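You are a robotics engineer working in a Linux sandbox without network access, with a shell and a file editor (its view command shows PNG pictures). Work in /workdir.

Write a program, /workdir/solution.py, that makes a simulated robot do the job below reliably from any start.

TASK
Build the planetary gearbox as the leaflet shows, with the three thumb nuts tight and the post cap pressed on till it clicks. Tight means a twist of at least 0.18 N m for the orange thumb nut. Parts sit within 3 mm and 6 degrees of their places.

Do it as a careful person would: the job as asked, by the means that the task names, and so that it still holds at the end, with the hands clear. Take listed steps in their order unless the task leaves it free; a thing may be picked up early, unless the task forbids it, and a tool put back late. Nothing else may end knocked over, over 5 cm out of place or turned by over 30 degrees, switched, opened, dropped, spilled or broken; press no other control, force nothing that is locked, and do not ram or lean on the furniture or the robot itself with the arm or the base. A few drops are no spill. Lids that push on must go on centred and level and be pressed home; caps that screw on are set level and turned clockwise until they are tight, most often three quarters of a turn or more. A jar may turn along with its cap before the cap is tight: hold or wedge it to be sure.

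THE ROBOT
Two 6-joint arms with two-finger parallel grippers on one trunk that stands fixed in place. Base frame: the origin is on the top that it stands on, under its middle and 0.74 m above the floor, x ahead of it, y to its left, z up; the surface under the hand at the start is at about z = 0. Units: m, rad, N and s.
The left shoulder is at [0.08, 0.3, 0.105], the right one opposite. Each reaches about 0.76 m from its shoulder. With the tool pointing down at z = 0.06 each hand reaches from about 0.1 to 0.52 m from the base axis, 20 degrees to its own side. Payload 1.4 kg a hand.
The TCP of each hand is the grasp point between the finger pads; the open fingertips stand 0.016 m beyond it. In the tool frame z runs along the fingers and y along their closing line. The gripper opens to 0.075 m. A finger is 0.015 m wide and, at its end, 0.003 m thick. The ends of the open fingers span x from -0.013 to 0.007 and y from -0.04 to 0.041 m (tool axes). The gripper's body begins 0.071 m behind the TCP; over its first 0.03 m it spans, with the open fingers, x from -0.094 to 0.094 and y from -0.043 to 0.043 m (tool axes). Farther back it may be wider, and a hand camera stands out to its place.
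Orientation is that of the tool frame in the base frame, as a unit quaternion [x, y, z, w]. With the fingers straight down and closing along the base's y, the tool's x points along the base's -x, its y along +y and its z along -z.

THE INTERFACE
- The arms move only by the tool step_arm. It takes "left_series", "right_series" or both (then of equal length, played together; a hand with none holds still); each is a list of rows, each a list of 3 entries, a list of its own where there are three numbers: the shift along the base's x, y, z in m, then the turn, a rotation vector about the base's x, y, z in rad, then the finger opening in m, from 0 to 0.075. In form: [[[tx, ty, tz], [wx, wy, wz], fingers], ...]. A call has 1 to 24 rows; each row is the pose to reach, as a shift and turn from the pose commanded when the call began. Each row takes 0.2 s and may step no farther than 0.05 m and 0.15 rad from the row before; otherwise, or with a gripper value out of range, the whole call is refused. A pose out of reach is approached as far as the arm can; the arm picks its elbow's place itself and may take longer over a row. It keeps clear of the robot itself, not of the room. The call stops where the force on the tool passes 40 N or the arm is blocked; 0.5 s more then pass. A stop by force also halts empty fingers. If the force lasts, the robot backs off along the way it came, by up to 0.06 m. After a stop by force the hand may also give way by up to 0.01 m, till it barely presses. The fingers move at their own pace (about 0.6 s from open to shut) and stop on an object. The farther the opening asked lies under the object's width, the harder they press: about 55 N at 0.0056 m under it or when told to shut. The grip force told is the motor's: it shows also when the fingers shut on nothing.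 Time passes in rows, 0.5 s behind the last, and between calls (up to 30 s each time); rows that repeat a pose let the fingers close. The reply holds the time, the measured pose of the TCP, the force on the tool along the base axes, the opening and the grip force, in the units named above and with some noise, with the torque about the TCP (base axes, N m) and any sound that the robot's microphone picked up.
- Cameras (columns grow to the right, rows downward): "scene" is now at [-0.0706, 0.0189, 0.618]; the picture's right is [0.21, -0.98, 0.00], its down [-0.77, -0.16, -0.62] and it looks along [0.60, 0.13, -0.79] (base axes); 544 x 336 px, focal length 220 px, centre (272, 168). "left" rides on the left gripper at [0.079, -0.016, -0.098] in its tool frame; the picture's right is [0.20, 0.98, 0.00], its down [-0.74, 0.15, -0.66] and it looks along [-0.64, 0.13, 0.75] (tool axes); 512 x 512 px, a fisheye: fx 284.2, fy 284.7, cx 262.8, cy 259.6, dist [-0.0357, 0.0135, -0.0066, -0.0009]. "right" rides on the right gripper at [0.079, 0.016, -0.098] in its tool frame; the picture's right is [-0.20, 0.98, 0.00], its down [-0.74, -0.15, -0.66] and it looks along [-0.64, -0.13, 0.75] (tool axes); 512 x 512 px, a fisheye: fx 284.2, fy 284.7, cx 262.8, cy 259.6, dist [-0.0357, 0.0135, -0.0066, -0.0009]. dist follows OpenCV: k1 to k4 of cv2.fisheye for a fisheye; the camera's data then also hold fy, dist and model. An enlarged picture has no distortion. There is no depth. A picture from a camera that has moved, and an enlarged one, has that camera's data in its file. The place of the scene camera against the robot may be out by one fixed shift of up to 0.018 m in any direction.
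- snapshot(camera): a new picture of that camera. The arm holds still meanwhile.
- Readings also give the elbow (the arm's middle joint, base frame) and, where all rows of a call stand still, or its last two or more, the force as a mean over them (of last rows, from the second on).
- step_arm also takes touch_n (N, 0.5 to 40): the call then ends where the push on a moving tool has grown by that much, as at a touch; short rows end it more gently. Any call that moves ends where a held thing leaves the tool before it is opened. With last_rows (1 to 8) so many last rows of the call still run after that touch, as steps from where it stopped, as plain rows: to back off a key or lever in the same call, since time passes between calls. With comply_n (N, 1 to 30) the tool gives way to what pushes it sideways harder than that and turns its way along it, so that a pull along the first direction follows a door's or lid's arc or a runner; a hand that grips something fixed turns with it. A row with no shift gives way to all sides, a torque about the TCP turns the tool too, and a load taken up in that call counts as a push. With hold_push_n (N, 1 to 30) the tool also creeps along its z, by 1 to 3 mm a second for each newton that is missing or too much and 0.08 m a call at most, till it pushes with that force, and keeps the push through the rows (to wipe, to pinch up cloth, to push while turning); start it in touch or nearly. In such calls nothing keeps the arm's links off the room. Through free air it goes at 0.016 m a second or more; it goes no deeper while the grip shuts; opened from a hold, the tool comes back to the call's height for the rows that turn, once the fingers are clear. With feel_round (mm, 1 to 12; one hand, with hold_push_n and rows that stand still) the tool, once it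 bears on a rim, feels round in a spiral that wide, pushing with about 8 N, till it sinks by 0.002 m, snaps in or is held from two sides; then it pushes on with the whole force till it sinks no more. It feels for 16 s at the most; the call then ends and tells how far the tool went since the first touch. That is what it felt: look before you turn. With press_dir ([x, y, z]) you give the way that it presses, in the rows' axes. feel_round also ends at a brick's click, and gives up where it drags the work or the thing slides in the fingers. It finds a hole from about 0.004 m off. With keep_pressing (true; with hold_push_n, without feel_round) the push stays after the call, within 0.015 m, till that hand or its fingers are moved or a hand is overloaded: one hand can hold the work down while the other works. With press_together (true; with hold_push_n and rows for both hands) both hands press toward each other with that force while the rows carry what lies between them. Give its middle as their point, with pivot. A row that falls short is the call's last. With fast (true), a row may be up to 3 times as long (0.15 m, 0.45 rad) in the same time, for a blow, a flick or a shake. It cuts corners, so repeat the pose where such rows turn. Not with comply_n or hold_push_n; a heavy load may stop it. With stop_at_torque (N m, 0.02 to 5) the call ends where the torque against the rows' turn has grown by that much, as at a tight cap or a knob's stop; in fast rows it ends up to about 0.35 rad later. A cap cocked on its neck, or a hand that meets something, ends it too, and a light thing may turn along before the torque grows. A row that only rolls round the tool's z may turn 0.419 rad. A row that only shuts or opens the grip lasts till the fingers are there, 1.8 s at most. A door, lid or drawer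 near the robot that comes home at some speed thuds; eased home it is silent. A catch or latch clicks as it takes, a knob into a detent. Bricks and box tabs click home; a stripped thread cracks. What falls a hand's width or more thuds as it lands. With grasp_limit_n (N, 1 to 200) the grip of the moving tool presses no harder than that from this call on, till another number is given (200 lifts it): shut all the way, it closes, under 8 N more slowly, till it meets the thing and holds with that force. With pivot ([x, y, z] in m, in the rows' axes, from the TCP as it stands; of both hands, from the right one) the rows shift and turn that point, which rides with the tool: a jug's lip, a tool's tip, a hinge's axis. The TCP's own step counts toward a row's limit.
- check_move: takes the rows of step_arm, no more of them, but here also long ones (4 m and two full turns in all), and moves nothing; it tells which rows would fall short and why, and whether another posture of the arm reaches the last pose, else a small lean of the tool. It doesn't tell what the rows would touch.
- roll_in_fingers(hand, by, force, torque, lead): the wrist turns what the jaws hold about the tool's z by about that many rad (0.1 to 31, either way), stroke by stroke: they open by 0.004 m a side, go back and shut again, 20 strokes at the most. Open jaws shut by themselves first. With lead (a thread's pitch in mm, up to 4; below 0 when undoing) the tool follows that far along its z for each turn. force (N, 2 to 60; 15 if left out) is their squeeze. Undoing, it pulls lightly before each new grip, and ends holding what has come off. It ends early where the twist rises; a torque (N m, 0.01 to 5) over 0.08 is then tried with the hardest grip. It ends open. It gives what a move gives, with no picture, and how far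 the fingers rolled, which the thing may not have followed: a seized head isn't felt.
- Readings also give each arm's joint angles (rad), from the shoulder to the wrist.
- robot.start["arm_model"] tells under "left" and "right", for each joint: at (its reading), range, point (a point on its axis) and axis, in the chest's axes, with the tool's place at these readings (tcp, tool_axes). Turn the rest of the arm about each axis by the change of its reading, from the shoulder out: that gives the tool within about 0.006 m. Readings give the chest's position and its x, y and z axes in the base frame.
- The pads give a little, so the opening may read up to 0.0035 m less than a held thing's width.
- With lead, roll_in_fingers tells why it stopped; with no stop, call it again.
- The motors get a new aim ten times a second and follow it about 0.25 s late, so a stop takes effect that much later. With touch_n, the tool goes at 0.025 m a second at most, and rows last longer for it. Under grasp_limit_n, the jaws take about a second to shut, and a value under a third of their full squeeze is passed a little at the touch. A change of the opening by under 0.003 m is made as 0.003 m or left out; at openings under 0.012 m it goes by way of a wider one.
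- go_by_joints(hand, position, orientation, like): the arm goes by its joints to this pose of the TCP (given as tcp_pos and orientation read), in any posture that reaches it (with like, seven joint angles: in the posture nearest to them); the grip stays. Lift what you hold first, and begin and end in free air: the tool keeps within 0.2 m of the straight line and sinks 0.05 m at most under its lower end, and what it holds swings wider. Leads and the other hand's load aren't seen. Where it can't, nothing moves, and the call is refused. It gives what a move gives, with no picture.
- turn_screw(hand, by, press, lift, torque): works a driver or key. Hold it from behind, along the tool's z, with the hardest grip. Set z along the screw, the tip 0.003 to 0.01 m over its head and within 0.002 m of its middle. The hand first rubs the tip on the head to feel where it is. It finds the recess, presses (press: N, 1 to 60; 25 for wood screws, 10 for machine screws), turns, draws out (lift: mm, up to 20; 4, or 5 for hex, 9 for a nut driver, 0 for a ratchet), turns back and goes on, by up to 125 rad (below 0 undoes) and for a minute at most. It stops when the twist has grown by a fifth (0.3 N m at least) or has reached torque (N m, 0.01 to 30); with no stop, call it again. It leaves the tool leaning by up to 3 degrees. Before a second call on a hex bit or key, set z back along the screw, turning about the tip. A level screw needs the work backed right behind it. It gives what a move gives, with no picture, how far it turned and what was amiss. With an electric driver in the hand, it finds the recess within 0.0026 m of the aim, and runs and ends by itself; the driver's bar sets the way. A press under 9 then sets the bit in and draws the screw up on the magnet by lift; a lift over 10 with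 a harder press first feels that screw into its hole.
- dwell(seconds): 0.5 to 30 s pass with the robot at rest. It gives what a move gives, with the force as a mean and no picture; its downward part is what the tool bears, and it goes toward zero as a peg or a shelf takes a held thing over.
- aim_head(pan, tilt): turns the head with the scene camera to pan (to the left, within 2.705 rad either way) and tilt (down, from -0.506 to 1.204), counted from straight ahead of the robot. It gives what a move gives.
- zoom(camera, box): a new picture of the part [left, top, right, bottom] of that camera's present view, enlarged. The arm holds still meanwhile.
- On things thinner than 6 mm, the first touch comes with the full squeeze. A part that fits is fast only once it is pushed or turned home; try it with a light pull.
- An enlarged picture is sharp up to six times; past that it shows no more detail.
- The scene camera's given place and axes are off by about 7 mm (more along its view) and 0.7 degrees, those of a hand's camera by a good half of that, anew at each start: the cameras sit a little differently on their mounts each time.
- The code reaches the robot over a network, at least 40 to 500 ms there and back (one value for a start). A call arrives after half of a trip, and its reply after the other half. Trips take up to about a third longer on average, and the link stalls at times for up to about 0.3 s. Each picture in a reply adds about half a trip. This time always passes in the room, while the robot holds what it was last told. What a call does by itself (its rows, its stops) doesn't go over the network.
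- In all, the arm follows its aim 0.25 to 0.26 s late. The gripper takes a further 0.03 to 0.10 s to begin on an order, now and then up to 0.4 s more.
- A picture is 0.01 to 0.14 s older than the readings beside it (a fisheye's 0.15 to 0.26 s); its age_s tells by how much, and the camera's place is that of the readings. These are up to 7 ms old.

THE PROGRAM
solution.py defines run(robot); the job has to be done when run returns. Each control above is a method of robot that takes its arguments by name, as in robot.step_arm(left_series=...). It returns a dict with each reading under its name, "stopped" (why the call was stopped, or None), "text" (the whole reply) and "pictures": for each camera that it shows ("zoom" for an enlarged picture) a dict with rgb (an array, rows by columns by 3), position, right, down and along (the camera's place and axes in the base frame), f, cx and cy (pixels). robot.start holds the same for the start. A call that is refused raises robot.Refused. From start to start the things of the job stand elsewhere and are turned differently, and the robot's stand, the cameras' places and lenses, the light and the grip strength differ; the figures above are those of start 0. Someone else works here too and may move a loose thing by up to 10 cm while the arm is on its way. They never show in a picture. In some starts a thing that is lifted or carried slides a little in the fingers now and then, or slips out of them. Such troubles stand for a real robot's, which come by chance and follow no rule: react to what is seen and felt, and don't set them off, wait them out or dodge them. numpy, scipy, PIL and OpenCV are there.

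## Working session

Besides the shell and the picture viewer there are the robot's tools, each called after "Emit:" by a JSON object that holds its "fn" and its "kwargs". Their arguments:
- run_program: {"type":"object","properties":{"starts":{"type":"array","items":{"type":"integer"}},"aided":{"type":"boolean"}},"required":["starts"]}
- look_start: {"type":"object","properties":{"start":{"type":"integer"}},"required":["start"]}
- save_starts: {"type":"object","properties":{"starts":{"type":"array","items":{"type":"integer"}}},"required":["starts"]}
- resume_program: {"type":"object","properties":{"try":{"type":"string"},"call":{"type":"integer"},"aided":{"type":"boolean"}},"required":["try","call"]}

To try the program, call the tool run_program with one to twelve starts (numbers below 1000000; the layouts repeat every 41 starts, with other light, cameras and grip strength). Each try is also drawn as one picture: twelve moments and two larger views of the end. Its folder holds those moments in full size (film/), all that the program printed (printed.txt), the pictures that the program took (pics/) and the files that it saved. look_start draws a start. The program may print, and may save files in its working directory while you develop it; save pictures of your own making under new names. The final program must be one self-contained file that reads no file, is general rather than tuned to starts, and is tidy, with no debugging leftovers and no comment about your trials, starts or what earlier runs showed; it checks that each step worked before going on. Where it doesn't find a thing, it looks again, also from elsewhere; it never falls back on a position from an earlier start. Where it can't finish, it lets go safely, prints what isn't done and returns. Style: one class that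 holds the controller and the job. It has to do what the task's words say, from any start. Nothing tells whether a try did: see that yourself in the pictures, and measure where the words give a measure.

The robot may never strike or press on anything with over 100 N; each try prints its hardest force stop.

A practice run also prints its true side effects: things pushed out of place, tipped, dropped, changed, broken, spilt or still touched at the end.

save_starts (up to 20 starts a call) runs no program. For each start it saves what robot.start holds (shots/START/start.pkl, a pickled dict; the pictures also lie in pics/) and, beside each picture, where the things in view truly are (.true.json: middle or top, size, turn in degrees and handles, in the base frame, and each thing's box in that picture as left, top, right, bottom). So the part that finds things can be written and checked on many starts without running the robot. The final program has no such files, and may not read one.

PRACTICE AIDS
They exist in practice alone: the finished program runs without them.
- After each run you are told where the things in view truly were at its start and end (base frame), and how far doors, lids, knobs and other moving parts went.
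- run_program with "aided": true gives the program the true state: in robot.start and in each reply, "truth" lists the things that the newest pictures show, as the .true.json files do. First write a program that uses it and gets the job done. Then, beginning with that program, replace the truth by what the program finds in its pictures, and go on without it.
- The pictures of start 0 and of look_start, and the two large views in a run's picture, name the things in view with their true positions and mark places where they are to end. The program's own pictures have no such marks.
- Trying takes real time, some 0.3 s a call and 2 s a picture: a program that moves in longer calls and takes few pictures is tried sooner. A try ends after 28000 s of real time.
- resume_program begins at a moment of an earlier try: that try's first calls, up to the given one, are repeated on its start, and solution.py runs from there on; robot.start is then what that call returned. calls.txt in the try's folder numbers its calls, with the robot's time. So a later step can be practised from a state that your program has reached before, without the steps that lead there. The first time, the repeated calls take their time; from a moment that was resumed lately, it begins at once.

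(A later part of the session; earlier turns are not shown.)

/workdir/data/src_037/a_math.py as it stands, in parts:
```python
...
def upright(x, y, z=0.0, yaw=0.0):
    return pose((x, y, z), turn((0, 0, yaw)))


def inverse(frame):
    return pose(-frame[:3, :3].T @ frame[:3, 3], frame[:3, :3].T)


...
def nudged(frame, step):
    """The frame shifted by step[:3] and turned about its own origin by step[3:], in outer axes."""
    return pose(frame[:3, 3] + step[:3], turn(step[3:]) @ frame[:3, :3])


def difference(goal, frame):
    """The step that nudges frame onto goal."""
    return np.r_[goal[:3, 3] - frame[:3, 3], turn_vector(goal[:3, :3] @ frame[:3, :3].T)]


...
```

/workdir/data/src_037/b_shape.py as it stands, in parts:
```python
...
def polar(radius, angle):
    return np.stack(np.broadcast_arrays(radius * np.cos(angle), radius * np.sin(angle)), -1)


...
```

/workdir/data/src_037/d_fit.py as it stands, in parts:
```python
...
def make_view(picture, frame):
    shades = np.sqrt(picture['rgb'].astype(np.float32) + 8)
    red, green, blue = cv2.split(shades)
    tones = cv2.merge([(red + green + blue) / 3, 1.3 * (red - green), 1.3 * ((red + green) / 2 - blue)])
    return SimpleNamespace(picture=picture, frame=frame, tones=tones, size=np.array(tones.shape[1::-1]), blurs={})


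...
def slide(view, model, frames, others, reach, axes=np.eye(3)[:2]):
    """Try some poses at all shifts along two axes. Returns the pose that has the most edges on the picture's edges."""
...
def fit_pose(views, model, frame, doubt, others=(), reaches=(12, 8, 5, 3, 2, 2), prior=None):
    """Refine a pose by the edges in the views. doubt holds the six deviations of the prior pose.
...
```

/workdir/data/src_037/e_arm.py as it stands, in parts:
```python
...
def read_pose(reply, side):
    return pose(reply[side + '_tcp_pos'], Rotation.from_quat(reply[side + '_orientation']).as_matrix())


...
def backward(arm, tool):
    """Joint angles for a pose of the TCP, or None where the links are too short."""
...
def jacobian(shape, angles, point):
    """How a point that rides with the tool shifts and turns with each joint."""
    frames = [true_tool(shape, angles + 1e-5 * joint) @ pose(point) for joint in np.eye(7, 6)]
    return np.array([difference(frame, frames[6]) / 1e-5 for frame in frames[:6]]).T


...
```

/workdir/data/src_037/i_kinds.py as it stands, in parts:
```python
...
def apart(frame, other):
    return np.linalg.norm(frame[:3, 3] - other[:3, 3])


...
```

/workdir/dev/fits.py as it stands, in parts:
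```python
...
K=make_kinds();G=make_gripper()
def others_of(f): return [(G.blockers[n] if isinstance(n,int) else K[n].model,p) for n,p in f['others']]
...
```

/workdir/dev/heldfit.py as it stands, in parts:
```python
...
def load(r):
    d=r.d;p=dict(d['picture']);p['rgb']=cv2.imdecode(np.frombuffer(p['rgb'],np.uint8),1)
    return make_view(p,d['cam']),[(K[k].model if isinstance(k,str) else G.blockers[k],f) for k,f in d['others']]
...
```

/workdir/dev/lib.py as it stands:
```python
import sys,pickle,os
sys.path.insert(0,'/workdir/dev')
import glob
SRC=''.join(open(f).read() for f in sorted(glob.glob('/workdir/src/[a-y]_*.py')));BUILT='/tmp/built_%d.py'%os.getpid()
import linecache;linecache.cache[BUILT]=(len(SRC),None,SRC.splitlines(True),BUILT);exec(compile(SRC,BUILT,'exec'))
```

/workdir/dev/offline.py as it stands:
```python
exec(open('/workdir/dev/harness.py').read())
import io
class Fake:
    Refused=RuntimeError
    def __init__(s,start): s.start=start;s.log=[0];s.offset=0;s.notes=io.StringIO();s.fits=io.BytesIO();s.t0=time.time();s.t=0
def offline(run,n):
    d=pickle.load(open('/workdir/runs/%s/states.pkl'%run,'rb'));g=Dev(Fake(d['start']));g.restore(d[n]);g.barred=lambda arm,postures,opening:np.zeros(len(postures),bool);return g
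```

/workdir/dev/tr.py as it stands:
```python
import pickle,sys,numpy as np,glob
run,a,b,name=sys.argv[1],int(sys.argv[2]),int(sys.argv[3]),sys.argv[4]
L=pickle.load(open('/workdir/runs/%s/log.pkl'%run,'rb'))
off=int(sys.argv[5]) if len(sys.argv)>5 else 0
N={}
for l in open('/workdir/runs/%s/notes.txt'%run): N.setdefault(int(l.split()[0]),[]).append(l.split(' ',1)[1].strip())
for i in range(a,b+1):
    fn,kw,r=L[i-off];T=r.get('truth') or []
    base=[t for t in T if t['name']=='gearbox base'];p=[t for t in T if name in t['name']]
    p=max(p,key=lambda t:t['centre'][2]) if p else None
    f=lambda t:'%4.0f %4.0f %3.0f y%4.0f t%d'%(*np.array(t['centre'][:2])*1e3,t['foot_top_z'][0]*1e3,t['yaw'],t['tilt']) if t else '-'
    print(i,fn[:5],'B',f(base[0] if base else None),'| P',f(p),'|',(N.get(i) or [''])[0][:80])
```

```bash
cd /workdir && grep -B6 -A3 "grip on the ring" runs/037_start19/notes.txt runs/037_start20/notes.txt | cut -c17-200; python dev/tr.py 037_start20 238 249 ring;python dev/tr.py 037_start19 282 293 ring;  grep -B4 -A3 "no free way" runs/037_start17/notes.txt runs/037_start170/notes.txt | cut -c17-200; grep -B5 -A3 "out of reach" runs/037_start19/notes.txt | cut -c1-200
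```

```text
/notes.txt-263 on pin carrier  (266.1 28.0 19.8 y-88.8 t0.3) 0.7378  [0.2 -0.2 0.6|0.3 -0.2 -0.4]
/notes.txt-263 CHECKPOINT ring t= 238 real 259.1 cpu 11.94
/notes.txt-276 plan ring left 0.5921 (265.9 28.2 10.0 y-88.4 t0.0) (398.7 252.1 0.0 y30.0 t0.0) (366.1 305.1 48.4 y30.0 t162.8) 0
/notes.txt-279 examine ring  (397.8 252.3 0.0 y30.1 t0.0) 0.6733  0.4462 0.35
/notes.txt-287 at pick ring [0.4 -0.1 -1.4|-0.4 -0.2 0.2]
/notes.txt-288 width ring 0.0042
/notes.txt:291 SETBACK the grip on the ring failed
/notes.txt-296 examine ring  (398.8 251.5 0.0 y30.4 t0.0) 0.6572  0.5131 0.35
/notes.txt-309 plan ring left 0.6938 (265.9 28.2 10.0 y31.6 t0.0) (398.8 251.5 0.0 y30.4 t0.0) (366.7 198.2 48.4 y-29.6 t162.8) 0
/notes.txt-312 examine ring  (399.0 251.0 0.0 y30.3 t0.0) 0.6822  0.5045 0.35

/notes.txt-228 on pin carrier  (356.8 254.6 20.1 y-82.5 t0.1) 0.7539  [0.2 0.2 0.7|0.1 0.1 0.0]
/notes.txt-228 CHECKPOINT ring t= 226.8 real 243.2 cpu 12.87
/notes.txt-232 plan ring left 0.4563 (356.6 254.4 10.0 y37.5 t0.0) (441.0 543.2 -0.0 y103.7 t0.0) (482.8 497.1 48.4 y43.7 t162.8) 0
/notes.txt-235 examine ring  (440.1 547.0 0.0 y104.2 t0.0) 0.6295  0.47 0.35
/notes.txt-243 at pick ring [-0.1 0.8 -0.8|0.2 -0.2 0.1]
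/notes.txt-244 width ring 0.0042
/notes.txt:247 SETBACK the grip on the ring failed
/notes.txt-252 examine ring  (442.1 545.0 0.0 y103.9 t0.0) 0.6183  0.4908 0.35
/notes.txt-256 plan ring left 0.5309 (356.6 254.4 10.0 y37.5 t0.0) (442.1 545.0 0.0 y103.9 t0.0) (381.7 529.5 47.9 y89.6 t171.4) 0
/notes.txt-259 examine ring  (441.7 545.5 0.0 y104.0 t0.0) 0.6134  0.4719 0.35
238 step_ B  369  256   0 y -83 t0 | P  446  554   0 y -16 t0 | 
239 step_ B  369  256   0 y -83 t0 | P  446  554   0 y -16 t0 | 
240 step_ B  369  256   0 y -83 t0 | P  446  554   0 y -16 t0 | 
241 step_ B  369  256   0 y -83 t0 | P  446  554   0 y -16 t0 | 
242 step_ B  369  256   0 y -83 t0 | P  446  554   0 y -16 t0 | 
243 step_ B  369  256   0 y -83 t0 | P  446  554   0 y -16 t0 | at pick ring [-0.1 0.8 -0.8|0.2 -0.2 0.1]
244 step_ B  369  256   0 y -83 t0 | P  447  553   0 y -16 t0 | width ring 0.0042
245 step_ B  369  256   0 y -83 t0 | P  447  553   0 y -16 t0 | 
246 step_ B  369  256   0 y -83 t0 | P  447  553   0 y -16 t0 | 
247 step_ B  369  256   0 y -83 t0 | P  447  553   0 y -16 t0 | SETBACK the grip on the ring failed
248 step_ B  369  256   0 y -83 t0 | P  447  553   0 y -16 t0 | 
249 step_ B  369  256   0 y -83 t0 | P  447  553   0 y -16 t0 | 
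282 step_ B  272   24   0 y -88 t0 | P  403  247   0 y -90 t0 | 
283 step_ B  272   24   0 y -88 t0 | P  403  247   0 y -90 t0 | 
284 step_ B  272   24   0 y -88 t0 | P  403  247   0 y -90 t0 | 
285 step_ B  272   24   0 y -88 t0 | P  403  247   0 y -90 t0 | 
286 step_ B  272   24   0 y -88 t0 | P  403  247   0 y -90 t0 | 
287 step_ B  272   24   0 y -88 t0 | P  402  247   0 y -90 t0 | at pick ring [0.4 -0.1 -1.4|-0.4 -0.2 0.2]
288 step_ B  272   24   0 y -88 t0 | P  403  247   0 y -90 t0 | width ring 0.0042
289 step_ B  272   24   0 y -88 t0 | P  404  247   0 y -90 t0 | 
290 step_ B  272   24   0 y -88 t0 | P  404  247   0 y -90 t0 | 
291 step_ B  272   24   0 y -88 t0 | P  404  247   0 y -90 t0 | SETBACK the grip on the ring failed
292 step_ B  272   24   0 y -88 t0 | P  404  247   0 y -90 t0 | 
293 step_ B  272   24   0 y -88 t0 | P  404  247   0 y -90 t0 | 
/notes.txt-1056 base base  (305.4 266.5 -0.1 y-89.5 t0.0) 0.6692  [0.1 0.5 -0.1|-0.0 0.0 0.1]
/notes.txt-1057 on pin nut  (273.8 320.3 65.1 y-75.2 t0.2) 0.7164  [-0.0 0.2 -0.7|-0.1 0.0 14.3]
/notes.txt-1057 CHECKPOINT nut t= 1478 real 2555 cpu 63.5
/notes.txt-1261 plan nut left 0.3451 (274.8 212.4 66.0 y60.5 t0.0) (112.0 3.5 0.0 y13.2 t0.0) (111.7 4.0 21.9 y-61.8 t171.4) 0
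/notes.txt:1278 SETBACK there is no free way for the left arm
/notes.txt-1485 plan nut left 0.3502 (274.8 212.4 66.0 y90.5 t0.0) (112.0 3.5 0.0 y13.2 t0.0) (112.0 4.1 21.9 y-91.8 t171.4) 0
/notes.txt:1502 SETBACK there is no free way for the left arm
/notes.txt-1709 plan nut left 0.4743 (274.8 212.4 66.0 y-29.5 t0.0) (112.0 3.5 0.0 y13.2 t0.0) (111.5 3.3 21.9 y28.2 t171.4) 0
/notes.txt-1713 examine nut  (113.4 5.3 -0.0 y12.2 t0.0) 0.6772  0.7618 0.35
/notes.txt-1713 examine nut  (118.4 1.2 3.9 y149.2 t39.3) 0.3001  0.3638 0.42

0/notes.txt-1743 plan nut right 3.29 (260.7 -14.9 66.0 y-139.5 t0.0) (149.4 -324.4 -0.0 y22.5 t0.0) (149.7 -324.8 21.0 y-90.0 t180.0) 0
0/notes.txt-1747 examine nut  (150.6 -323.8 -0.0 y22.2 t0.0) 0.7873  0.7421 0.35
0/notes.txt-1756 at pick nut [-0.4 0.1 -0.4|0.3 1.2 -0.4]
0/notes.txt-1757 width nut -0.0017
0/notes.txt:1775 SETBACK there is no free way for the right arm
0/notes.txt-1776 resting place nut 0 0.01428 (285.5 -170.5 0.0 y103.5 t0.0)
0/notes.txt-1780 held nut  (285.7 -168.6 59.9 y103.2 t0.7) 0.8261  [0.9 -0.3 0.0|0.2 -0.0 -0.4]
0/notes.txt-1782 lower 0.00716 [-0.3 -0.1 1.2|0.4 -0.2 -0.3] 0.3 0
627 on pin planet  (236.9 25.2 27.2 y-68.9 t0.4) 0.598  [0.5 -2.4 0.7|-0.0 -0.4 19.7]
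627 CHECKPOINT planet t= 443.4 real 537.8 cpu 25.3
708 plan planet right 2.924 (282.2 2.7 26.5 y31.5 t0.0) (83.6 166.4 -0.0 y15.2 t0.0) (84.0 164.8 32.4 y105.2 t162.8) 0
845 plan planet right 1.769 (282.2 2.7 26.5 y1.5 t0.0) (83.6 166.4 -0.0 y15.2 t0.0) (83.6 162.5 32.2 y90.2 t145.6) 0
849 examine planet  (85.6 166.6 0.0 y15.3 t0.0) 0.6433  0.4471 0.42
854 SETBACK right arm: a pose was out of reach
885 plan planet left 0.3656 (282.2 2.7 26.5 y-28.5 t0.0) (274.5 334.5 -0.0 y20.1 t0.0) (273.9 334.5 31.9 y5.1 t171.4) 0
891 examine planet  (273.3 334.5 -0.0 y20.2 t0.0) 0.6137  0.4826 0.35
891 examine planet  (257.5 332.5 16.6 y1.1 t90.0) 0.211  0.1176 0.42
```

```bash
cd /workdir && cat > /tmp/b.py <<'E'
import pickle,sys,numpy as np
run,a,b=sys.argv[1],int(sys.argv[2]),int(sys.argv[3])
L=pickle.load(open('/workdir/runs/%s/log.pkl'%run,'rb'))
N={}
for l in open('/workdir/runs/%s/notes.txt'%run): N.setdefault(int(l.split()[0]),[]).append(l.split(' ',1)[1].strip())
last=None;show=set();B={}
for i in range(a,b):
    T=[t for t in L[i][2].get('truth') or [] if t['name']=='gearbox base']
    if not T: continue
    c=(*T[0]['centre'][:2],T[0]['yaw']);B[i]=c
    if last and (np.hypot(c[0]-last[0],c[1]-last[1])>0.0021 or abs(c[2]-last[2])>1.5): show|=set(range(i-4,i+2))
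    last=c
for i in sorted(show):
    fn,kw,r=L[i];s=[k for k in kw if 'series' in k]
    side=s[0][:-7] if s else 'left'
    print(i,fn[:5],B.get(i),len(kw[s[0]]) if s else '',r.get(side+'_width'),r.get(side+'_wrist_force'),r.get(side+'_moment'),r.get(side+'_tcp_pos'),(N.get(i) or [''])[0][:70])
E
python /tmp/b.py 037_start96 1030 1165; echo; python /tmp/b.py 037_start18 1070 1360; grep -E "^1(0[6-9]|[12][0-9]|3[01])[0-9] (stroke|plan|at nut|SETBACK)" runs/037_start18/notes.txt
```

```text
1064 dwell (0.32, 0.26, 176.0)  0.0391 [1.4, 0.2, 1.3] [-0.01, -0.01, -0.05] [0.3762, 0.2945, 0.086] 
1065 zoom (0.32, 0.26, 176.0)  None None None None base base  (321.3 268.9 0.5 y176.2 t0.0) 0.7279  [0.3 -0.1 0.5|-0.0 0.
1066 step_ (0.32, 0.26, 176.0) 2 0.0391 [-1.1, 0.3, -0.8] [-0.01, -0.03, 0.01] [0.3774, 0.2951, 0.0871] at nut [0.4 0.4 0.1|0.2 -0.3 -0.3]
1067 step_ (0.32, 0.26, 176.0) 1 0.0241 [0.2, 0.9, -0.3] [-0.01, -0.06, -0.02] [0.3775, 0.2951, 0.0873] 
1068 step_ (0.322, 0.261, 175.0) 24 0.0241 [-0.8, 2.3, 0.4] [-0.07, -0.65, 0.03] [0.3791, 0.2936, 0.0854] 
1069 step_ (0.322, 0.261, 174.0) 10 0.0241 [1.1, 2.7, -0.6] [-0.59, -0.46, 0.05] [0.3792, 0.2938, 0.0847] turn 8.378 4.189 0.05 [2.8 0.0 -0.2|0.0 -0.6 1.6]
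1086 step_ (0.324, 0.263, 173.0) 2 0.0398 [-2.2, 0.4, 0.1] [-0.02, 0.03, -0.06] [0.3821, 0.2943, 0.0873] at nut [-0.8 0.3 0.4|0.1 -0.5 -0.1]
1087 step_ (0.324, 0.263, 173.0) 1 0.0238 [-3.4, -0.5, -0.8] [-0.05, -0.09, -0.01] [0.3838, 0.2951, 0.0873] 
1088 step_ (0.325, 0.263, 172.0) 24 0.0235 [0.6, -0.3, 0.0] [0.32, -0.68, 0.01] [0.3842, 0.2935, 0.086] 
1089 step_ (0.325, 0.263, 172.0) 10 0.0235 [-0.6, 0.7, 0.2] [-0.2, -0.73, 0.11] [0.3842, 0.2936, 0.0848] turn 16.76 4.189 0.11 [1.8 0.4 -0.1|0.4 0.3 1.7]
1090 step_ (0.327, 0.265, 170.0) 1 0.0235 [-3.9, 3.5, -0.2] [-0.44, -0.52, -0.02] [0.3872, 0.2929, 0.0849] 
1091 step_ (0.327, 0.265, 170.0) 1 0.0394 [-0.2, 0.4, -1.0] [0.01, 0.03, 0.04] [0.3872, 0.2934, 0.0847] 
1096 step_ (0.327, 0.265, 170.0) 2 0.0394 [-1.2, 0.3, 0.0] [-0.01, 0.02, -0.05] [0.3887, 0.2941, 0.0883] 
1097 step_ (0.327, 0.265, 170.0) 2 0.0394 [-1.0, 1.3, 0.4] [-0.03, -0.03, -0.04] [0.3889, 0.2932, 0.0876] 
1098 step_ (0.327, 0.265, 170.0) 2 0.0394 [0.9, -0.1, 0.6] [-0.01, 0.02, 0.01] [0.3882, 0.2939, 0.0868] at nut [0.4 0.2 -0.1|0.2 -0.4 -0.3]
1099 step_ (0.327, 0.265, 170.0) 1 0.0241 [-0.7, 0.3, 0.7] [-0.05, 0.12, -0.01] [0.3885, 0.2946, 0.0869] 
1100 step_ (0.329, 0.266, 168.0) 24 0.0241 [0.0, 0.2, -0.4] [0.09, -0.64, 0.06] [0.3901, 0.2927, 0.0858] 
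1101 step_ (0.329, 0.266, 168.0) 10 0.0241 [-0.7, 0.2, 0.0] [-0.17, -0.67, 0.05] [0.3901, 0.2934, 0.0846] turn 20.94 4.189 0.05 [2.8 0.6 -0.2|0.5 0.1 1.5]
1102 step_ (0.331, 0.267, 167.0) 1 0.0241 [-3.2, 2.5, 0.1] [-0.3, -0.68, -0.04] [0.3923, 0.2931, 0.0843] 
1103 step_ (0.331, 0.267, 167.0) 1 0.0391 [0.1, -0.5, 0.1] [-0.02, -0.03, -0.03] [0.3925, 0.2934, 0.0842] 
1153 step_ (0.333, 0.268, 165.0) 2 0.0391 [2.7, 0.7, 0.6] [0.01, -0.03, -0.03] [0.396, 0.2924, 0.0867] at nut [0.9 0.1 -0.2|0.1 -0.4 -0.1]
1154 step_ (0.333, 0.268, 165.0) 1 0.0231 [1.2, 1.4, 0.5] [-0.23, 0.15, -0.05] [0.3957, 0.2925, 0.0867] 
1155 step_ (0.333, 0.268, 165.0) 6 0.0231 [-1.4, -2.8, 0.4] [0.16, 0.28, 0.21] [0.3959, 0.294, 0.087] turn 37.7 0.4 0.21 [0.6 1.4 -0.1|0.3 0.1 1.4]
1156 step_ (0.333, 0.268, 165.0) 5 0.0231 [-4.3, -0.6, -0.1] [0.2, -0.52, 0.29] [0.3961, 0.2928, 0.0867] turn 38.1 0.1 0.29 [0.7 0.2 -0.5|0.1 0.4 0.7]
1157 step_ (0.332, 0.27, 164.0) 5 0.0231 [-0.5, -1.2, 0.1] [-0.06, 0.23, 0.31] [0.3962, 0.2925, 0.087] turn 38.2 0.1 0.31 [0.8 -0.1 -0.2|0.0 0.3 1.6]
1158 step_ (0.332, 0.271, 163.0) 5 0.0231 [-6.4, -1.2, 0.2] [0.17, -0.52, 0.37] [0.3962, 0.2917, 0.087] turn 38.3 0.1 0.37 [0.7 -0.9 -0.2|-0.0 0.3 1.9]

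1261 step_ (0.368, 0.044, 1.0) 2 0.0391 [-0.5, 1.1, -0.8] [0.01, 0.0, -0.01] [0.3149, 0.0031, 0.0894] at nut [-0.1 0.3 -1.1|-0.1 -0.3 -0.1]
1262 step_ (0.368, 0.044, 1.0) 1 0.0232 [-1.4, 1.3, 0.3] [-0.1, 0.0, 0.05] [0.3159, 0.003, 0.0896] 
1263 step_ (0.368, 0.044, 2.0) 24 0.0232 [0.2, -0.6, -0.8] [-0.23, -0.46, 0.07] [0.3148, 0.0002, 0.0904] 
1264 step_ (0.368, 0.044, 2.0) 9 0.0232 [2.4, -0.4, 0.3] [-0.56, -0.1, 0.01] [0.3151, 0.001, 0.0897] turn 16.06 4.014 0.01 [1.3 -1.0 -1.1|0.8 0.3 1.3]
1265 step_ (0.367, 0.042, 3.0) 1 0.0232 [-3.0, 4.4, -3.9] [-0.49, -0.28, 0.03] [0.3152, -0.0011, 0.0896] 
1266 step_ (0.367, 0.042, 3.0) 1 0.0391 [0.6, 0.6, -0.2] [0.04, -0.01, 0.0] [0.3151, -0.0012, 0.0894] 
1272 step_ (0.367, 0.042, 3.0) 2 0.0391 [1.2, -2.5, 1.4] [0.01, 0.03, -0.04] [0.3155, -0.0008, 0.0904] at nut [0.0 0.3 -0.1|-0.3 -0.5 -0.5]
1273 step_ (0.367, 0.042, 3.0) 1 0.0238 [0.8, 1.2, 0.2] [-0.09, 0.13, -0.03] [0.3158, -0.0012, 0.0904] 
1274 step_ (0.367, 0.042, 4.0) 24 0.0235 [0.5, -1.6, 1.0] [-0.02, -0.41, 0.05] [0.3152, -0.0026, 0.0907] 
1275 step_ (0.367, 0.042, 4.0) 9 0.0235 [1.0, -0.3, -0.7] [-0.38, -0.31, 0.06] [0.3149, -0.0026, 0.0905] turn 20.07 4.014 0.06 [0.7 -0.7 -0.3|1.0 0.1 1.4]
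1276 step_ (0.366, 0.04, 5.0) 1 0.0235 [-3.9, 4.8, 0.7] [-0.42, -0.27, -0.04] [0.3146, -0.0058, 0.0899] 
1277 step_ (0.365, 0.039, 6.0) 1 0.0397 [0.3, -0.4, 0.7] [0.01, 0.01, -0.01] [0.3149, -0.0066, 0.09] 
1283 step_ (0.365, 0.039, 6.0) 2 0.0397 [-0.1, -0.5, 1.4] [0.02, -0.01, -0.02] [0.3157, -0.0066, 0.0899] at nut [0.2 -0.6 -0.7|-0.2 -0.6 -0.1]
1284 step_ (0.365, 0.039, 6.0) 1 0.0241 [-1.3, 1.8, 0.6] [-0.01, 0.1, -0.04] [0.3161, -0.0063, 0.0898] 
1285 step_ (0.365, 0.039, 6.0) 24 0.0241 [-0.3, -2.3, 0.8] [-0.11, -0.47, 0.06] [0.3148, -0.0078, 0.0906] 
1286 step_ (0.365, 0.039, 6.0) 9 0.0241 [0.4, 0.3, -1.0] [-0.48, -0.27, 0.03] [0.315, -0.0074, 0.0904] turn 24.09 4.014 0.03 [0.7 -0.6 -0.5|0.8 0.4 1.7]
1287 step_ (0.364, 0.037, 7.0) 1 0.0241 [-3.1, 4.9, -5.1] [-0.41, -0.3, -0.05] [0.315, -0.0101, 0.0898] 
1288 step_ (0.364, 0.037, 8.0) 1 0.04 [-0.4, 0.2, 0.7] [-0.03, 0.01, -0.04] [0.3149, -0.0104, 0.0897] 
1295 step_ (0.364, 0.036, 8.0) 24 0.0232 [0.8, -2.7, -0.3] [-0.14, -0.52, 0.05] [0.3152, -0.0129, 0.0918] 
1296 step_ (0.363, 0.036, 9.0) 4 0.0232 [0.4, -1.1, 0.2] [-0.29, -0.57, 0.08] [0.3152, -0.0134, 0.0918] turn 28.1 3.316 0.08 [0.7 -2.1 0.7|1.2 0.9 1.3]
1297 step_ (0.363, 0.036, 9.0) 6 0.0232 [0.1, -1.3, 0.6] [-0.43, -0.39, 0.06] [0.3151, -0.0136, 0.0915] turn 31.42 0.4 0.06 [0.7 -2.5 0.4|1.1 0.4 1.2]
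1298 step_ (0.363, 0.036, 9.0) 6 0.0232 [1.1, -0.7, 0.4] [-0.46, -0.29, 0.08] [0.316, -0.0124, 0.0915] turn 31.82 0.2981 0.08 [1.7 -1.5 0.5|0.9 0.4 1.0]
1299 step_ (0.361, 0.032, 11.0) 1 0.0232 [-2.0, 4.5, -3.4] [-0.27, -0.29, -0.02] [0.3164, -0.0171, 0.0911] 
1300 step_ (0.361, 0.032, 11.0) 1 0.0391 [-1.4, 2.5, -1.4] [-0.04, 0.02, 0.01] [0.3179, -0.0164, 0.0928] 
1333 step_ (0.361, 0.032, 11.0) 6 0.0232 [1.3, -1.2, -2.5] [-0.11, -0.36, 0.06] [0.3154, -0.0176, 0.0906] turn 34.51 0.4 0.06 [-0.2 1.3 -1.4|1.0 0.3 0.7]
1334 step_ (0.361, 0.032, 11.0) 6 0.0232 [0.8, -1.7, -0.3] [-0.26, -0.53, 0.02] [0.316, -0.0174, 0.0901] turn 34.91 0.4 0.02 [0.3 1.5 -1.9|1.0 0.1 0.8]
1335 step_ (0.361, 0.032, 12.0) 6 0.0232 [2.9, -0.9, -0.5] [-0.32, -0.42, 0.03] [0.3162, -0.0178, 0.0903] turn 35.31 0.4 0.03 [0.3 1.2 -1.7|0.9 -0.2 1.0]
1336 step_ (0.361, 0.032, 12.0) 5 0.0232 [-1.2, 3.8, -5.5] [-0.26, -0.2, 0.04] [0.3171, -0.0179, 0.0904] turn 35.71 0.2397 0.04 [1.1 1.1 -1.6|1.0 -0.3 0.7]
1337 step_ (0.36, 0.03, 13.0) 1 0.0232 [-3.4, 4.3, -0.6] [-0.34, -0.37, -0.03] [0.3181, -0.0201, 0.0899] 
1338 step_ (0.36, 0.03, 13.0) 1 0.0391 [0.0, 0.3, 0.2] [-0.01, 0.01, 0.03] [0.3184, -0.0205, 0.0896] 
1164 plan nut left 0.2389 (313.4 16.0 66.0 y24.4 t0.0) (157.1 -28.0 -0.0 y5.1 t0.0) (156.9 -27.4 21.9 y-69.9 t171.4) 0
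1213 stroke left 7.505 3.491 0.225
1219 at nut [0.9 0.0 -0.4|-0.6 -0.3 -0.1]
1229 at nut [-0.1 -0.1 0.9|-0.5 -0.4 -0.5]
1239 at nut [0.7 -0.8 0.2|-0.3 -0.6 -0.5]
1250 at nut [0.1 -0.8 0.1|-0.4 -0.7 -0.5]
1261 at nut [-0.1 0.3 -1.1|-0.1 -0.3 -0.1]
1272 at nut [0.0 0.3 -0.1|-0.3 -0.5 -0.5]
1283 at nut [0.2 -0.6 -0.7|-0.2 -0.6 -0.1]
1293 at nut [-0.4 0.6 -0.1|-0.2 -0.6 -0.4]
1304 SETBACK the base is not where it was
1317 stroke left 7.33 3.491 0
```

```bash
cd /workdir && cat src/e_arm.py && cat > /tmp/r.py <<'E'
exec(open('/workdir/dev/offline.py').read())
np.set_printoptions(precision=2,suppress=True,linewidth=220)
run,n0,a,b=sys.argv[1],int(sys.argv[2]),int(sys.argv[3]),int(sys.argv[4])
g=offline(run,n0);L=pickle.load(open('/workdir/runs/%s/log.pkl'%run,'rb'));arm=g.arms['left']
cmd=read_pose(g.robot.start,'left');lastq=None
for i,(fn,kw,r) in enumerate(L[:b]):
    if fn=='step_arm' and 'left_series' in kw:
        row=kw['left_series'][-1];cmd=nudged(cmd,np.r_[row[0],row[1]])
    if i>=a and 'left_tcp_pos' in r:
        q=backward(arm.nominal,read_pose(r,'left'));c=backward(arm.nominal,cmd)
        J=jacobian(arm.nominal,q,np.zeros(3));tau=-J.T@np.r_[r['left_wrist_force'],r['left_moment']]
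        print(i,fn[:5],len(kw.get('left_series',[])),'w%.0f'%(r['left_width']*1e3),'dq',(q-lastq)*1e3 if lastq is not None else '','lag',np.round((c-q)*1e3,1),'tau',tau);lastq=q
E
python /tmp/r.py 037_start18 1064 1270 1290
```

```text
# ---------------------------------------------------------------- arm kinematics
# Joint angles: turn of the foot, shoulder, elbow, wrist pitch, wrist side, roll; alike for both arms.

OPEN, STIFFNESS = 0.075, 3500.0
JOINT_PLAY = np.array([0.0018, 0.0035, 0.003, 0.0065, 0.007, 0.008])
JOINT_WEIGHT = np.array([1.0, 1.5, 1.5, 1.0, 1.0, 0.6])
MOST_MISS = np.r_[[1.5 * MM] * 3, [0.015] * 3]
PARKED = np.array([0.0, -0.5, 1.25, 0.9, 0.0, 0.0])


def read_pose(reply, side):
    return pose(reply[side + '_tcp_pos'], Rotation.from_quat(reply[side + '_orientation']).as_matrix())


def arm_geometry(start, side):
    """Link lengths and joint limits from the robot's own model of an arm."""
    model, real = start['arm_model'][side], [0, 1, 3, 4, 5, 6]
    points = np.array(model['point'])[real] + start['chest position']
    axes, at = unit(np.array(model['axis'])[real]), np.array(model['at'])[real]
    tool = np.array(model['tool_axes'])
    tcp = np.array(model['tcp']) + start['chest position']
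    signs = np.sign([axes[0, 2], 1, 1, 1, axes[4] @ tool[0], axes[5] @ tool[2]])
    wrist = points[4] + axes[4] * ((points[5] - points[4]) @ axes[4])
    upper, fore = points[2] - points[1], points[3] - points[2]
    bend = np.arccos(unit(upper) @ unit(fore)) - at[2]
    limits = (np.array(model['range'])[real] - [[0], [0], [-bend], [bend], [np.pi / 2], [0]]) * signs[:, None]
    return SimpleNamespace(
        foot=np.r_[points[0, :2], points[1, 2]], shoulder=np.linalg.norm((points[1] - points[0])[:2]),
        upper=np.linalg.norm(upper), fore=np.linalg.norm(fore), wrist=np.linalg.norm(wrist - points[3]),
        hand=tool @ (tcp - wrist), low=limits.min(1), high=limits.max(1),
        camera=inverse(read_pose(start, side)) @ camera_pose(start['pictures'][side]))


def link_frames(arm, angles):
    """Frames at the shoulder, the elbow, the wrist's pitch joint, the wrist's centre and the TCP."""
    frame = pose(arm.foot, turn((0, 0, angles[0]))) @ pose((arm.shoulder, 0, 0), turn((0, angles[1], 0)))
    frames = [frame]
    for shift, rotation in (((0, 0, arm.upper), turn((0, angles[2], 0))), ((0, 0, arm.fore), turn((0, angles[3], 0))),
                            ((0, 0, arm.wrist), turn((angles[4], 0, 0)) @ turn((0, 0, angles[5]))), (arm.hand, None)):
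        frames.append(frames[-1] @ pose(shift, rotation))
    return frames


def forward(arm, angles):
    return link_frames(arm, angles)[-1]


def backward(arm, tool):
    """Joint angles for a pose of the TCP, or None where the links are too short."""
    wrist = tool[:3, 3] - tool[:3, :3] @ arm.hand - arm.foot
    heading = np.arctan2(wrist[1], wrist[0])
    local = turn((0, 0, -heading)) @ tool[:3, :3]
    pitch = np.arctan2(local[0, 2], local[2, 2]) % (2 * np.pi)
    out = np.hypot(wrist[0], wrist[1]) - arm.shoulder - arm.wrist * np.sin(pitch)
    rise = wrist[2] - arm.wrist * np.cos(pitch)
    cosine = (out ** 2 + rise ** 2 - arm.upper ** 2 - arm.fore ** 2) / (2 * arm.upper * arm.fore)
    if abs(cosine) > 1:
        return None
    elbow = np.arccos(cosine)
    shoulder = np.arctan2(out, rise) - np.arctan2(arm.fore * np.sin(elbow), arm.upper + arm.fore * cosine)
    return np.array([heading, shoulder, elbow, pitch - shoulder - elbow,
                     -np.arcsin(local[1, 2]), np.arctan2(local[1, 0], local[1, 1])])


def jacobian(shape, angles, point):
    """How a point that rides with the tool shifts and turns with each joint."""
    frames = [true_tool(shape, angles + 1e-5 * joint) @ pose(point) for joint in np.eye(7, 6)]
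    return np.array([difference(frame, frames[6]) / 1e-5 for frame in frames[:6]]).T


def hand_pose(position, yaw, tilt):
    """The fingers point down, tilted away from the camera's side toward the heading yaw."""
    return pose(position, turn((0, 0, yaw)) @ turn((0, np.pi - tilt, 0)))


def zoom_box(picture, point, half):
    """The box of a hand camera's picture whose enlargement shows that much round a point of the camera's frame."""
    depth = max(point[2], 0.3 * np.linalg.norm(point))
    centre, half = point[:2] / depth, min(half * np.linalg.norm(point) / depth ** 2, 0.8)
    size, wanted = np.array(picture['rgb'].shape[1::-1]), np.r_[centre - half, centre + half]
    box = np.tile(project(picture, np.r_[centre, 1.0]), 2) + [-20, -20, 20, 20]
    for _ in range(30):
        corners = rays(picture, box[[[0, 1], [2, 1], [0, 3], [2, 3]]] - 0.5)
        corners = corners[:, :2] / np.maximum(corners[:, 2:], 0.1)
        box += (wanted - np.r_[corners.min(0), corners.max(0)]) * picture['f'] * 0.6 / (1 + 1.5 * np.max(wanted ** 2))
        box = np.clip(box, [0, 0, 20, 20], np.r_[size - 20, size])
        box[2:] = np.maximum(box[2:], box[:2] + 20)
    return [round(float(edge), 1) for edge in box]Traceback (most recent call last):
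  File "/tmp/r.py", line 11, in <module>
    J=jacobian(arm.nominal,q,np.zeros(3));tau=-J.T@np.r_[r['left_wrist_force'],r['left_moment']]
  File "/tmp/built_11435.py", line 501, in jacobian
    frames = [true_tool(shape, angles + 1e-5 * joint) @ pose(point) for joint in np.eye(7, 6)]
              ~~~~~~~~~^^^^^^^^^^^^^^^^^^^^^^^^^^^^^^
  File "/tmp/built_11435.py", line 674, in true_tool
    return shape.stand @ forward(shape, angles * shape.gain + shape.offset)
           ^^^^^^^^^^^
AttributeError: 'types.SimpleNamespace' object has no attribute 'stand'. Did you mean: 'hand'?
```

```bash
cd /workdir && sed -i 's/J=jacobian(arm.nominal,q/J=jacobian(arm.shape,q/' /tmp/r.py && python /tmp/r.py 037_start18 1064 1270 1290
```

```text
1271 step_ 2 w39 dq  lag [-16.3  15.3 -32.7  28.8 -16.9 -40.1] tau [ 0.14  0.02 -0.58 -0.59 -0.03 -0.11]
1272 step_ 2 w39 dq [ 0.51 -0.2  10.95  1.82  1.51  0.55] lag [-17.1  10.8 -33.2  26.9 -18.3 -40.7] tau [ 0.31  0.54  1.02  0.62 -0.23  0.05]
1273 step_ 1 w24 dq [-1.93 -1.17  1.28 -2.9  -3.57 -4.7 ] lag [-15.2  12.  -34.4  29.8 -14.8 -36. ] tau [-0.52  0.03 -0.05 -0.09  0.07 -0.01]
1274 step_ 24 w24 dq [-178.39  243.42 -372.01  148.5     8.78 2730.99] lag [ -6.3   1.1 -25.7   5.1  19.5  24.3] tau [0.2  0.66 0.84 0.6  0.26 0.02]
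1275 step_ 9 w24 dq [ -37.16 -186.31  286.87  -96.39   -8.55 1036.95] lag [  1.4   4.5 -29.5  13.8  22.7  25. ] tau [-0.29  0.24  0.51  0.68  0.12  0.04]
1276 step_ 1 w24 dq [ -5.01  13.66 -17.7    8.48   0.28   1.28] lag [  1.1  18.  -47.7  36.    7.9 -12. ] tau [-0.    0.66 -0.88 -0.98 -0.08  0.22]
1277 step_ 1 w40 dq [ 0.15  5.29 -8.47  3.95  1.88 -6.1 ] lag [  1.   12.7 -39.2  32.    6.   -5.9] tau [ 0.02  0.26  0.29  0.11  0.03 -0.03]
1278 step_ 24 w40 dq [  212.09   133.39  -200.9     49.       8.75 -2679.34] lag [-11.6  -8.1 -11.8   0.1 -15.9 -56.6] tau [ 0.01  0.18  1.07  0.99 -0.11  0.12]
1279 step_ 9 w40 dq [    6.    -203.27   303.6   -108.72    -9.52 -1073.31] lag [-14.   10.5 -36.5  25.1 -16.5 -46.5] tau [-0.36  0.24  0.94  0.73  0.04  0.12]
1280 dwell 0 w40 dq [  1.14  -3.02   0.9    0.12   0.3  -13.29] lag [-15.2  13.5 -37.4  25.  -16.8 -33.2] tau [-0.03  0.14  0.91  0.8  -0.08  0.11]
1282 step_ 2 w40 dq [ -8.11   9.78 -18.87   2.75  -0.97  -8.12] lag [-15.7  20.9 -39.8  28.4 -15.7 -34.1] tau [-0.15  0.05 -0.82 -0.81  0.09 -0.14]
1283 step_ 2 w40 dq [-0.83  3.32  5.78 -0.89  0.42 -3.6 ] lag [-15.   17.7 -38.2  29.2 -16.  -30.6] tau [ 0.17  0.53  0.45  0.09 -0.1  -0.02]
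1284 step_ 1 w24 dq [ 2.18  0.73 -0.34  0.    2.    2.16] lag [-17.2  17.  -37.9  29.2 -18.  -32.7] tau [-0.03  0.13 -0.47 -0.57 -0.04 -0.12]
1285 step_ 24 w24 dq [-179.15  252.18 -391.45  160.74    1.88 2727.54] lag [ -4.1  -4.6 -18.1  -1.2  23.1  33.6] tau [0.61 0.7  0.92 0.74 0.08 0.07]
1286 step_ 9 w24 dq [ -32.58 -193.94  300.35 -106.02    1.33 1042.78] lag [ -1.4   3.3 -27.6  12.3  16.5  28.1] tau [-0.23  0.17  0.28  0.53 -0.    0.04]
1287 step_ 1 w24 dq [ -1.22  15.22 -21.17  12.78   5.81   4.75] lag [ -2.5  17.1 -45.6  32.3   2.5 -15.2] tau [-0.22 -1.53 -2.25 -0.91 -0.17  0.19]
1288 step_ 1 w40 dq [ 0.07  2.27 -3.28  1.74  1.86 -3.84] lag [ -2.6  14.8 -42.3  30.6   0.6 -11.4] tau [ 0.11  0.28  0.1  -0.07 -0.03 -0.03]
1289 step_ 24 w40 dq [  205.97   124.52  -188.81    34.62    -9.38 -2697.75] lag [-13.1   0.5 -25.   12.9 -10.3 -42. ] tau [-0.29  0.08  0.66  0.66  0.09  0.08]
```

```bash
cd /workdir && grep -E "^1(29[0-9]|30[0-9]|31[0-9]) " runs/037_start18/notes.txt | cut -c1-150; python dev/fits.py 037_start18 1291,1304 2 1
```

```text
1292 base base  (364.1 28.3 0.3 y7.6 t0.0) 0.6147  [-1.1 -2.5 0.3|0.0 -0.0 1.9]
1293 at nut [-0.4 0.6 -0.1|-0.2 -0.6 -0.4]
1296 turn 28.1 3.316 0.08 [0.7 -2.1 0.7|1.2 0.9 1.3]
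1297 turn 31.42 0.4 0.06 [0.7 -2.5 0.4|1.1 0.4 1.2]
1298 turn 31.82 0.2981 0.08 [1.7 -1.5 0.5|0.9 0.4 1.0]
1304 base base  (364.3 27.7 0.1 y7.6 t0.0) 0.2822  [0.2 -0.7 0.1|-0.0 -0.0 -0.0]
1304 SETBACK the base is not where it was
1309 examine base  (363.4 24.6 0.0 y11.6 t0.0) 0.4294  0.2952 0.35
1316 base base  (361.5 23.9 -0.1 y11.2 t0.0) 0.5984  [-1.8 -0.7 -0.1|-0.0 0.0 -0.4]
1317 on pin nut  (315.1 -17.4 68.0 y20.9 t0.4) 0.7409  [0.4 -0.2 2.1|0.4 -0.1 9.7]
1317 stroke left 7.33 3.491 0Traceback (most recent call last):
  File "/workdir/dev/fits.py", line 22, in <module>
    ims.append(im[::-1,::-1]);lab.append('%d '%n+' '.join('%s %.2f'%(f['what'],f['conf']) for f in fs))
               ~~^^^^^^^^^^^
TypeError: 'NoneType' object is not subscriptable
```

View /tmp/m.png

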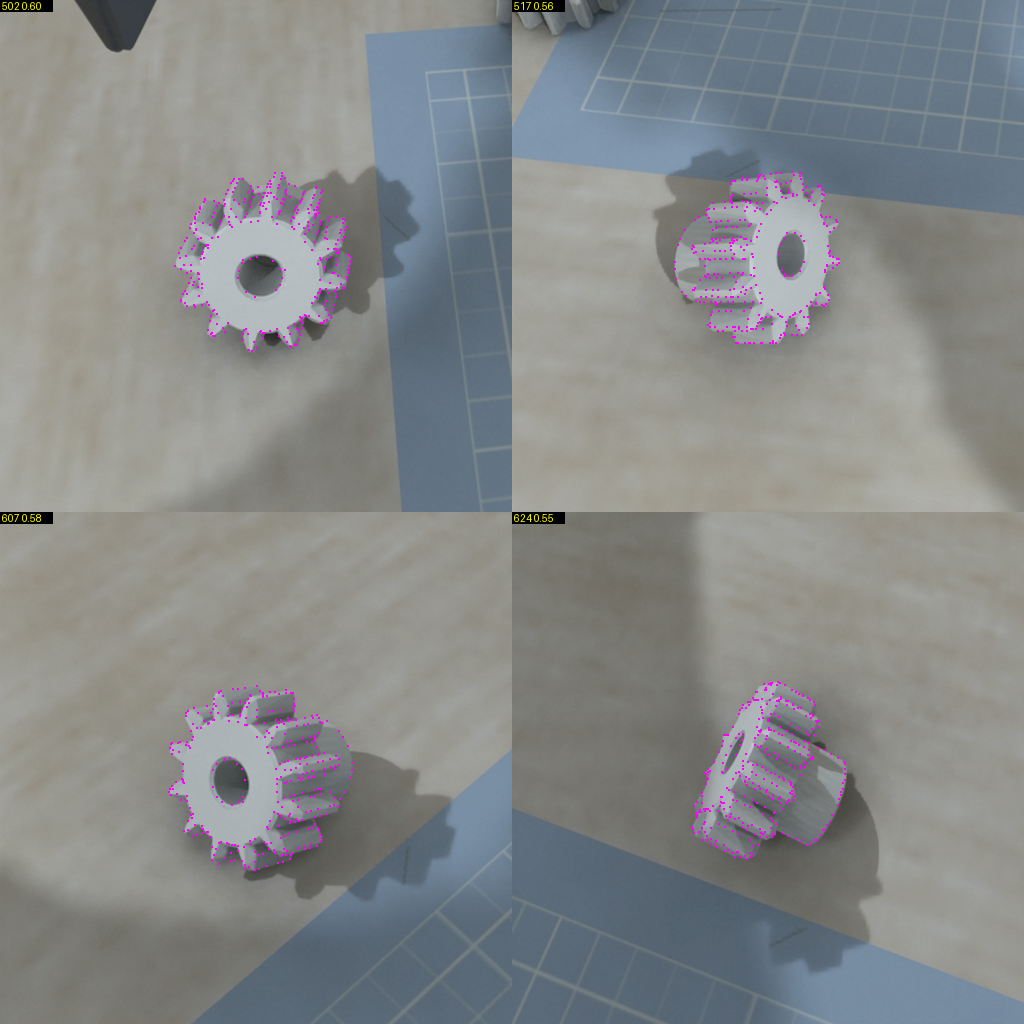

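```bash
cd /workdir && python dev/fits.py 037_start18 1292,1304,1309,1316 2 1
```

```text
(no output)
```

View /tmp/m.png

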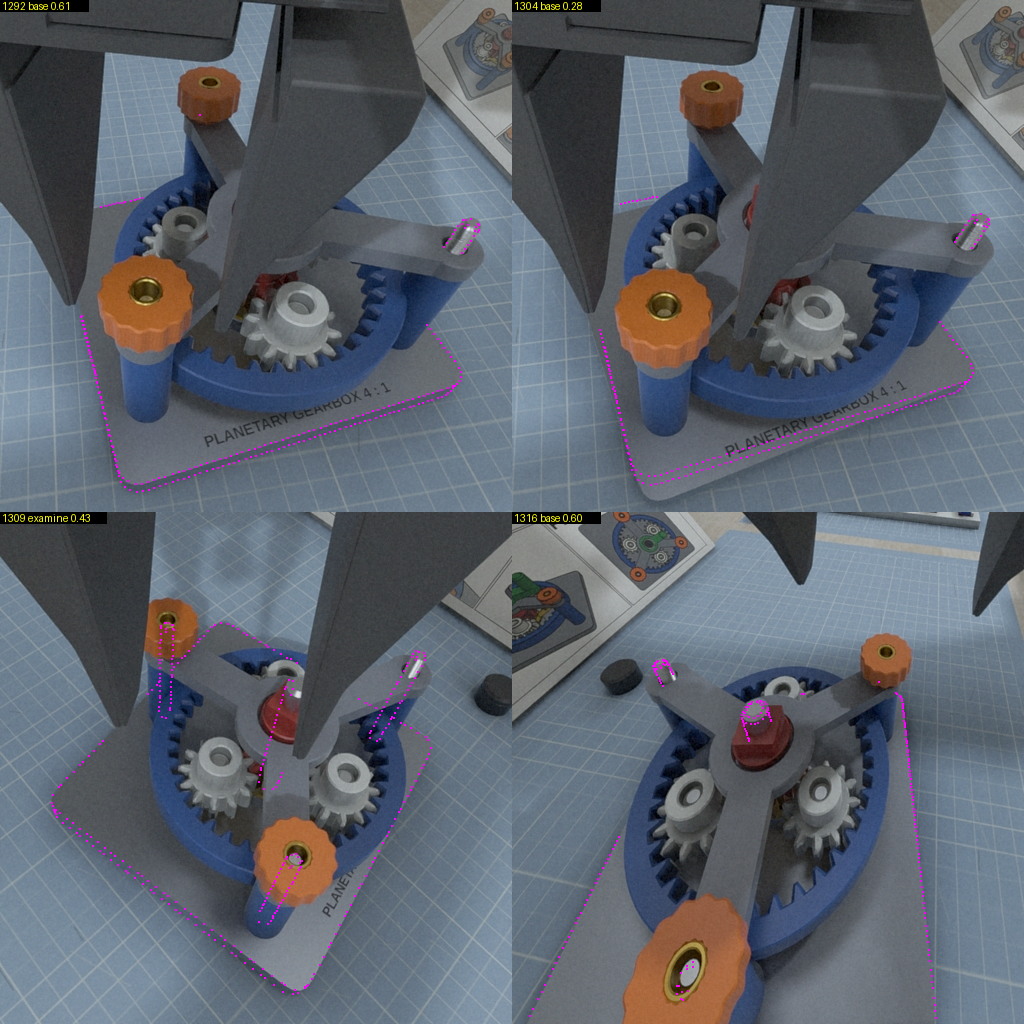

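```bash
cd /workdir && cat > /tmp/v.py <<'E'
exec(open('/workdir/dev/fits.py').read().split("if __name__")[0])
import time
np.set_printoptions(precision=2,suppress=True,linewidth=200)
rng=np.random.default_rng(0)
k=K['base'];doubt=(0.004, 0.004, 0.0005, 0.002, 0.002, 0.03)
def old(v,p,o):
    f,c=fit_pose([v],k.model,p,doubt,o)
    if c<0.55:
        trials=[p@upright(0,0,0,y) for y in np.linspace(-.25,.25,21)]
        g=fit_pose([v],k.model,slide(v,k.model,trials,o,0.025)[1],doubt,o)
        f,c=g if g[1]>c+0.02 else (f,c)
    return f,c
def new(v,p,o):
    f,c=fit_pose([v],k.model,p,doubt,o)
    for reach in (0.005,0.01,0.025):
        if c>0.55: break
        trials=[p@upright(0,0,0,y) for y in np.linspace(-12,12,21)*reach]
        g=fit_pose([v],k.model,slide(v,k.model,trials,o,reach)[1],doubt,o,(18,12,8,5,3,2,2))
        f,c=g if g[1]>c+0.02 else (f,c)
    return f,c
def new2(v,p,o):
    f,c=fit_pose([v],k.model,p,doubt,o)
    for reach in (0.005,0.01,0.025):
        if c>0.55: break
        g=p
        for r in (reach,0.004):
            g=slide(v,k.model,[g@upright(0,0,0,y) for y in np.linspace(-12,12,17)*r],o,r)[1]
        g=fit_pose([v],k.model,g,doubt,o)
        f,c=g if g[1]>c+0.02 else (f,c)
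    return f,c
res=[]
for run,ns in (('037_start18',[1292,1316,1282,1424,1465]),('037_start96',range(1060,1100)),('037_start94',range(940,1000)),('037_start17',range(1780,1810))):
    for f in [f for f in load(run,list(ns)) if f['what']=='base'][:3]:
        v=make_view(f['picture'],f['cam']);o0=others_of(f)
        for d in (0.003,0.003,0.005,0.005,0.01,0.02):
            p=f['frame']@upright(*polar(d,rng.uniform(0,7)),0,rng.choice([-1,1])*d*10)
            M=p@inverse(f['frame']);o=[(m,(M@q if not isinstance(nm,int) and apart(q,f['frame'])<0.1 else q)) for (m,q),(nm,_) in zip(o0,f['others'])]
            r=[fn(v,p,o) for fn in (old,new,new2)]
            res.append([d]+[np.abs(difference(a,f['frame'])[[0,1,5]]*(1,1,.06)).max()<0.0015 for a,c in r]+[c for a,c in r])
res=np.array(res,float)
for d in np.unique(res[:,0]): print(d,res[res[:,0]==d][:,1:4].mean(0))
print([res[res[:,1+i]==0][:,4+i] for i in range(3)])
E
time python /tmp/v.py
```

```text
0.003 [0.88 0.92 1.  ]
0.005 [0.62 0.88 0.92]
0.01 [0.25 0.42 0.67]
0.02 [0.08 0.08 0.  ]
[array([0.46, 0.27, 0.52, 0.47, 0.2 , 0.23, 0.34, 0.2 , 0.18, 0.26, 0.25, 0.21, 0.35, 0.35, 0.23, 0.19, 0.24, 0.18, 0.2 , 0.2 , 0.25, 0.35, 0.36, 0.29, 0.45, 0.45, 0.4 , 0.38, 0.31, 0.22, 0.16, 0.17]), array([0.46, 0.35, 0.5 , 0.23, 0.43, 0.41, 0.21, 0.29, 0.22, 0.22, 0.3 , 0.18, 0.24, 0.29, 0.25, 0.4 , 0.45, 0.45, 0.43, 0.37, 0.16, 0.27, 0.23]), array([0.3 , 0.49, 0.23, 0.43, 0.41, 0.29, 0.21, 0.41, 0.21, 0.23, 0.18, 0.24, 0.25, 0.25, 0.31, 0.42, 0.28, 0.23])]
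real	2m27.419s
user	2m29.823s
sys	0m1.:00s
```

```bash
cd /workdir && python - <<'E'
s=open('/tmp/v.py').read()
a=s.index('def old(');b=s.index('res=[]')
s=s[:a]+'''def mk(guide,reaches,two):
  def fn(v,p,o):
    f,c=fit_pose([v],k.model,p,doubt,o)
    gm=K[guide].model
    if guide=='base': seat,og=np.eye(4),o
    else:
        seat=inverse(p)@[q for m,q in o if m is gm][0];og=[(m,q) for m,q in o if m is not gm]+[(k.model,p)]
    for reach in reaches:
        if c>0.55: break
        g=p@seat
        for r in (reach,0.004)[:1+two]:
            g=slide(v,gm,[g@upright(0,0,0,y) for y in np.linspace(-12,12,17)*r],og,r)[1]
        g=fit_pose([v],gm,g,doubt,og)[0]@inverse(seat)
        g=fit_pose([v],k.model,g,doubt,o)
        f,c=g if g[1]>c+0.02 else (f,c)
    return f,c
  return fn
old,new,new2=mk('ring',(0.008,0.025),1),mk('ring',(0.008,0.025),0),mk('cover',(0.008,0.025),1)
'''+s[b:]
open('/tmp/v2.py','w').write(s)
E
time python /tmp/v2.py
```

```text
0.003 [0.96 0.96 0.96]
0.005 [0.92 0.92 0.92]
0.01 [0.67 0.25 0.92]
0.02 [0.33 0.08 0.83]
[array([0.25, 0.2 , 0.2 , 0.18, 0.21, 0.19, 0.41, 0.34, 0.34, 0.27, 0.2 , 0.18, 0.21, 0.19, 0.19]), array([0.18, 0.25, 0.2 , 0.22, 0.23, 0.24, 0.19, 0.41, 0.34, 0.34, 0.27, 0.17, 0.26, 0.23, 0.21, 0.21, 0.21, 0.23, 0.25, 0.32, 0.2 , 0.2 , 0.2 ]), array([0.41, 0.34, 0.33, 0.27, 0.29, 0.27])]
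real	2m22.485s
user	2m25.704s
sys	0m1.692s
```

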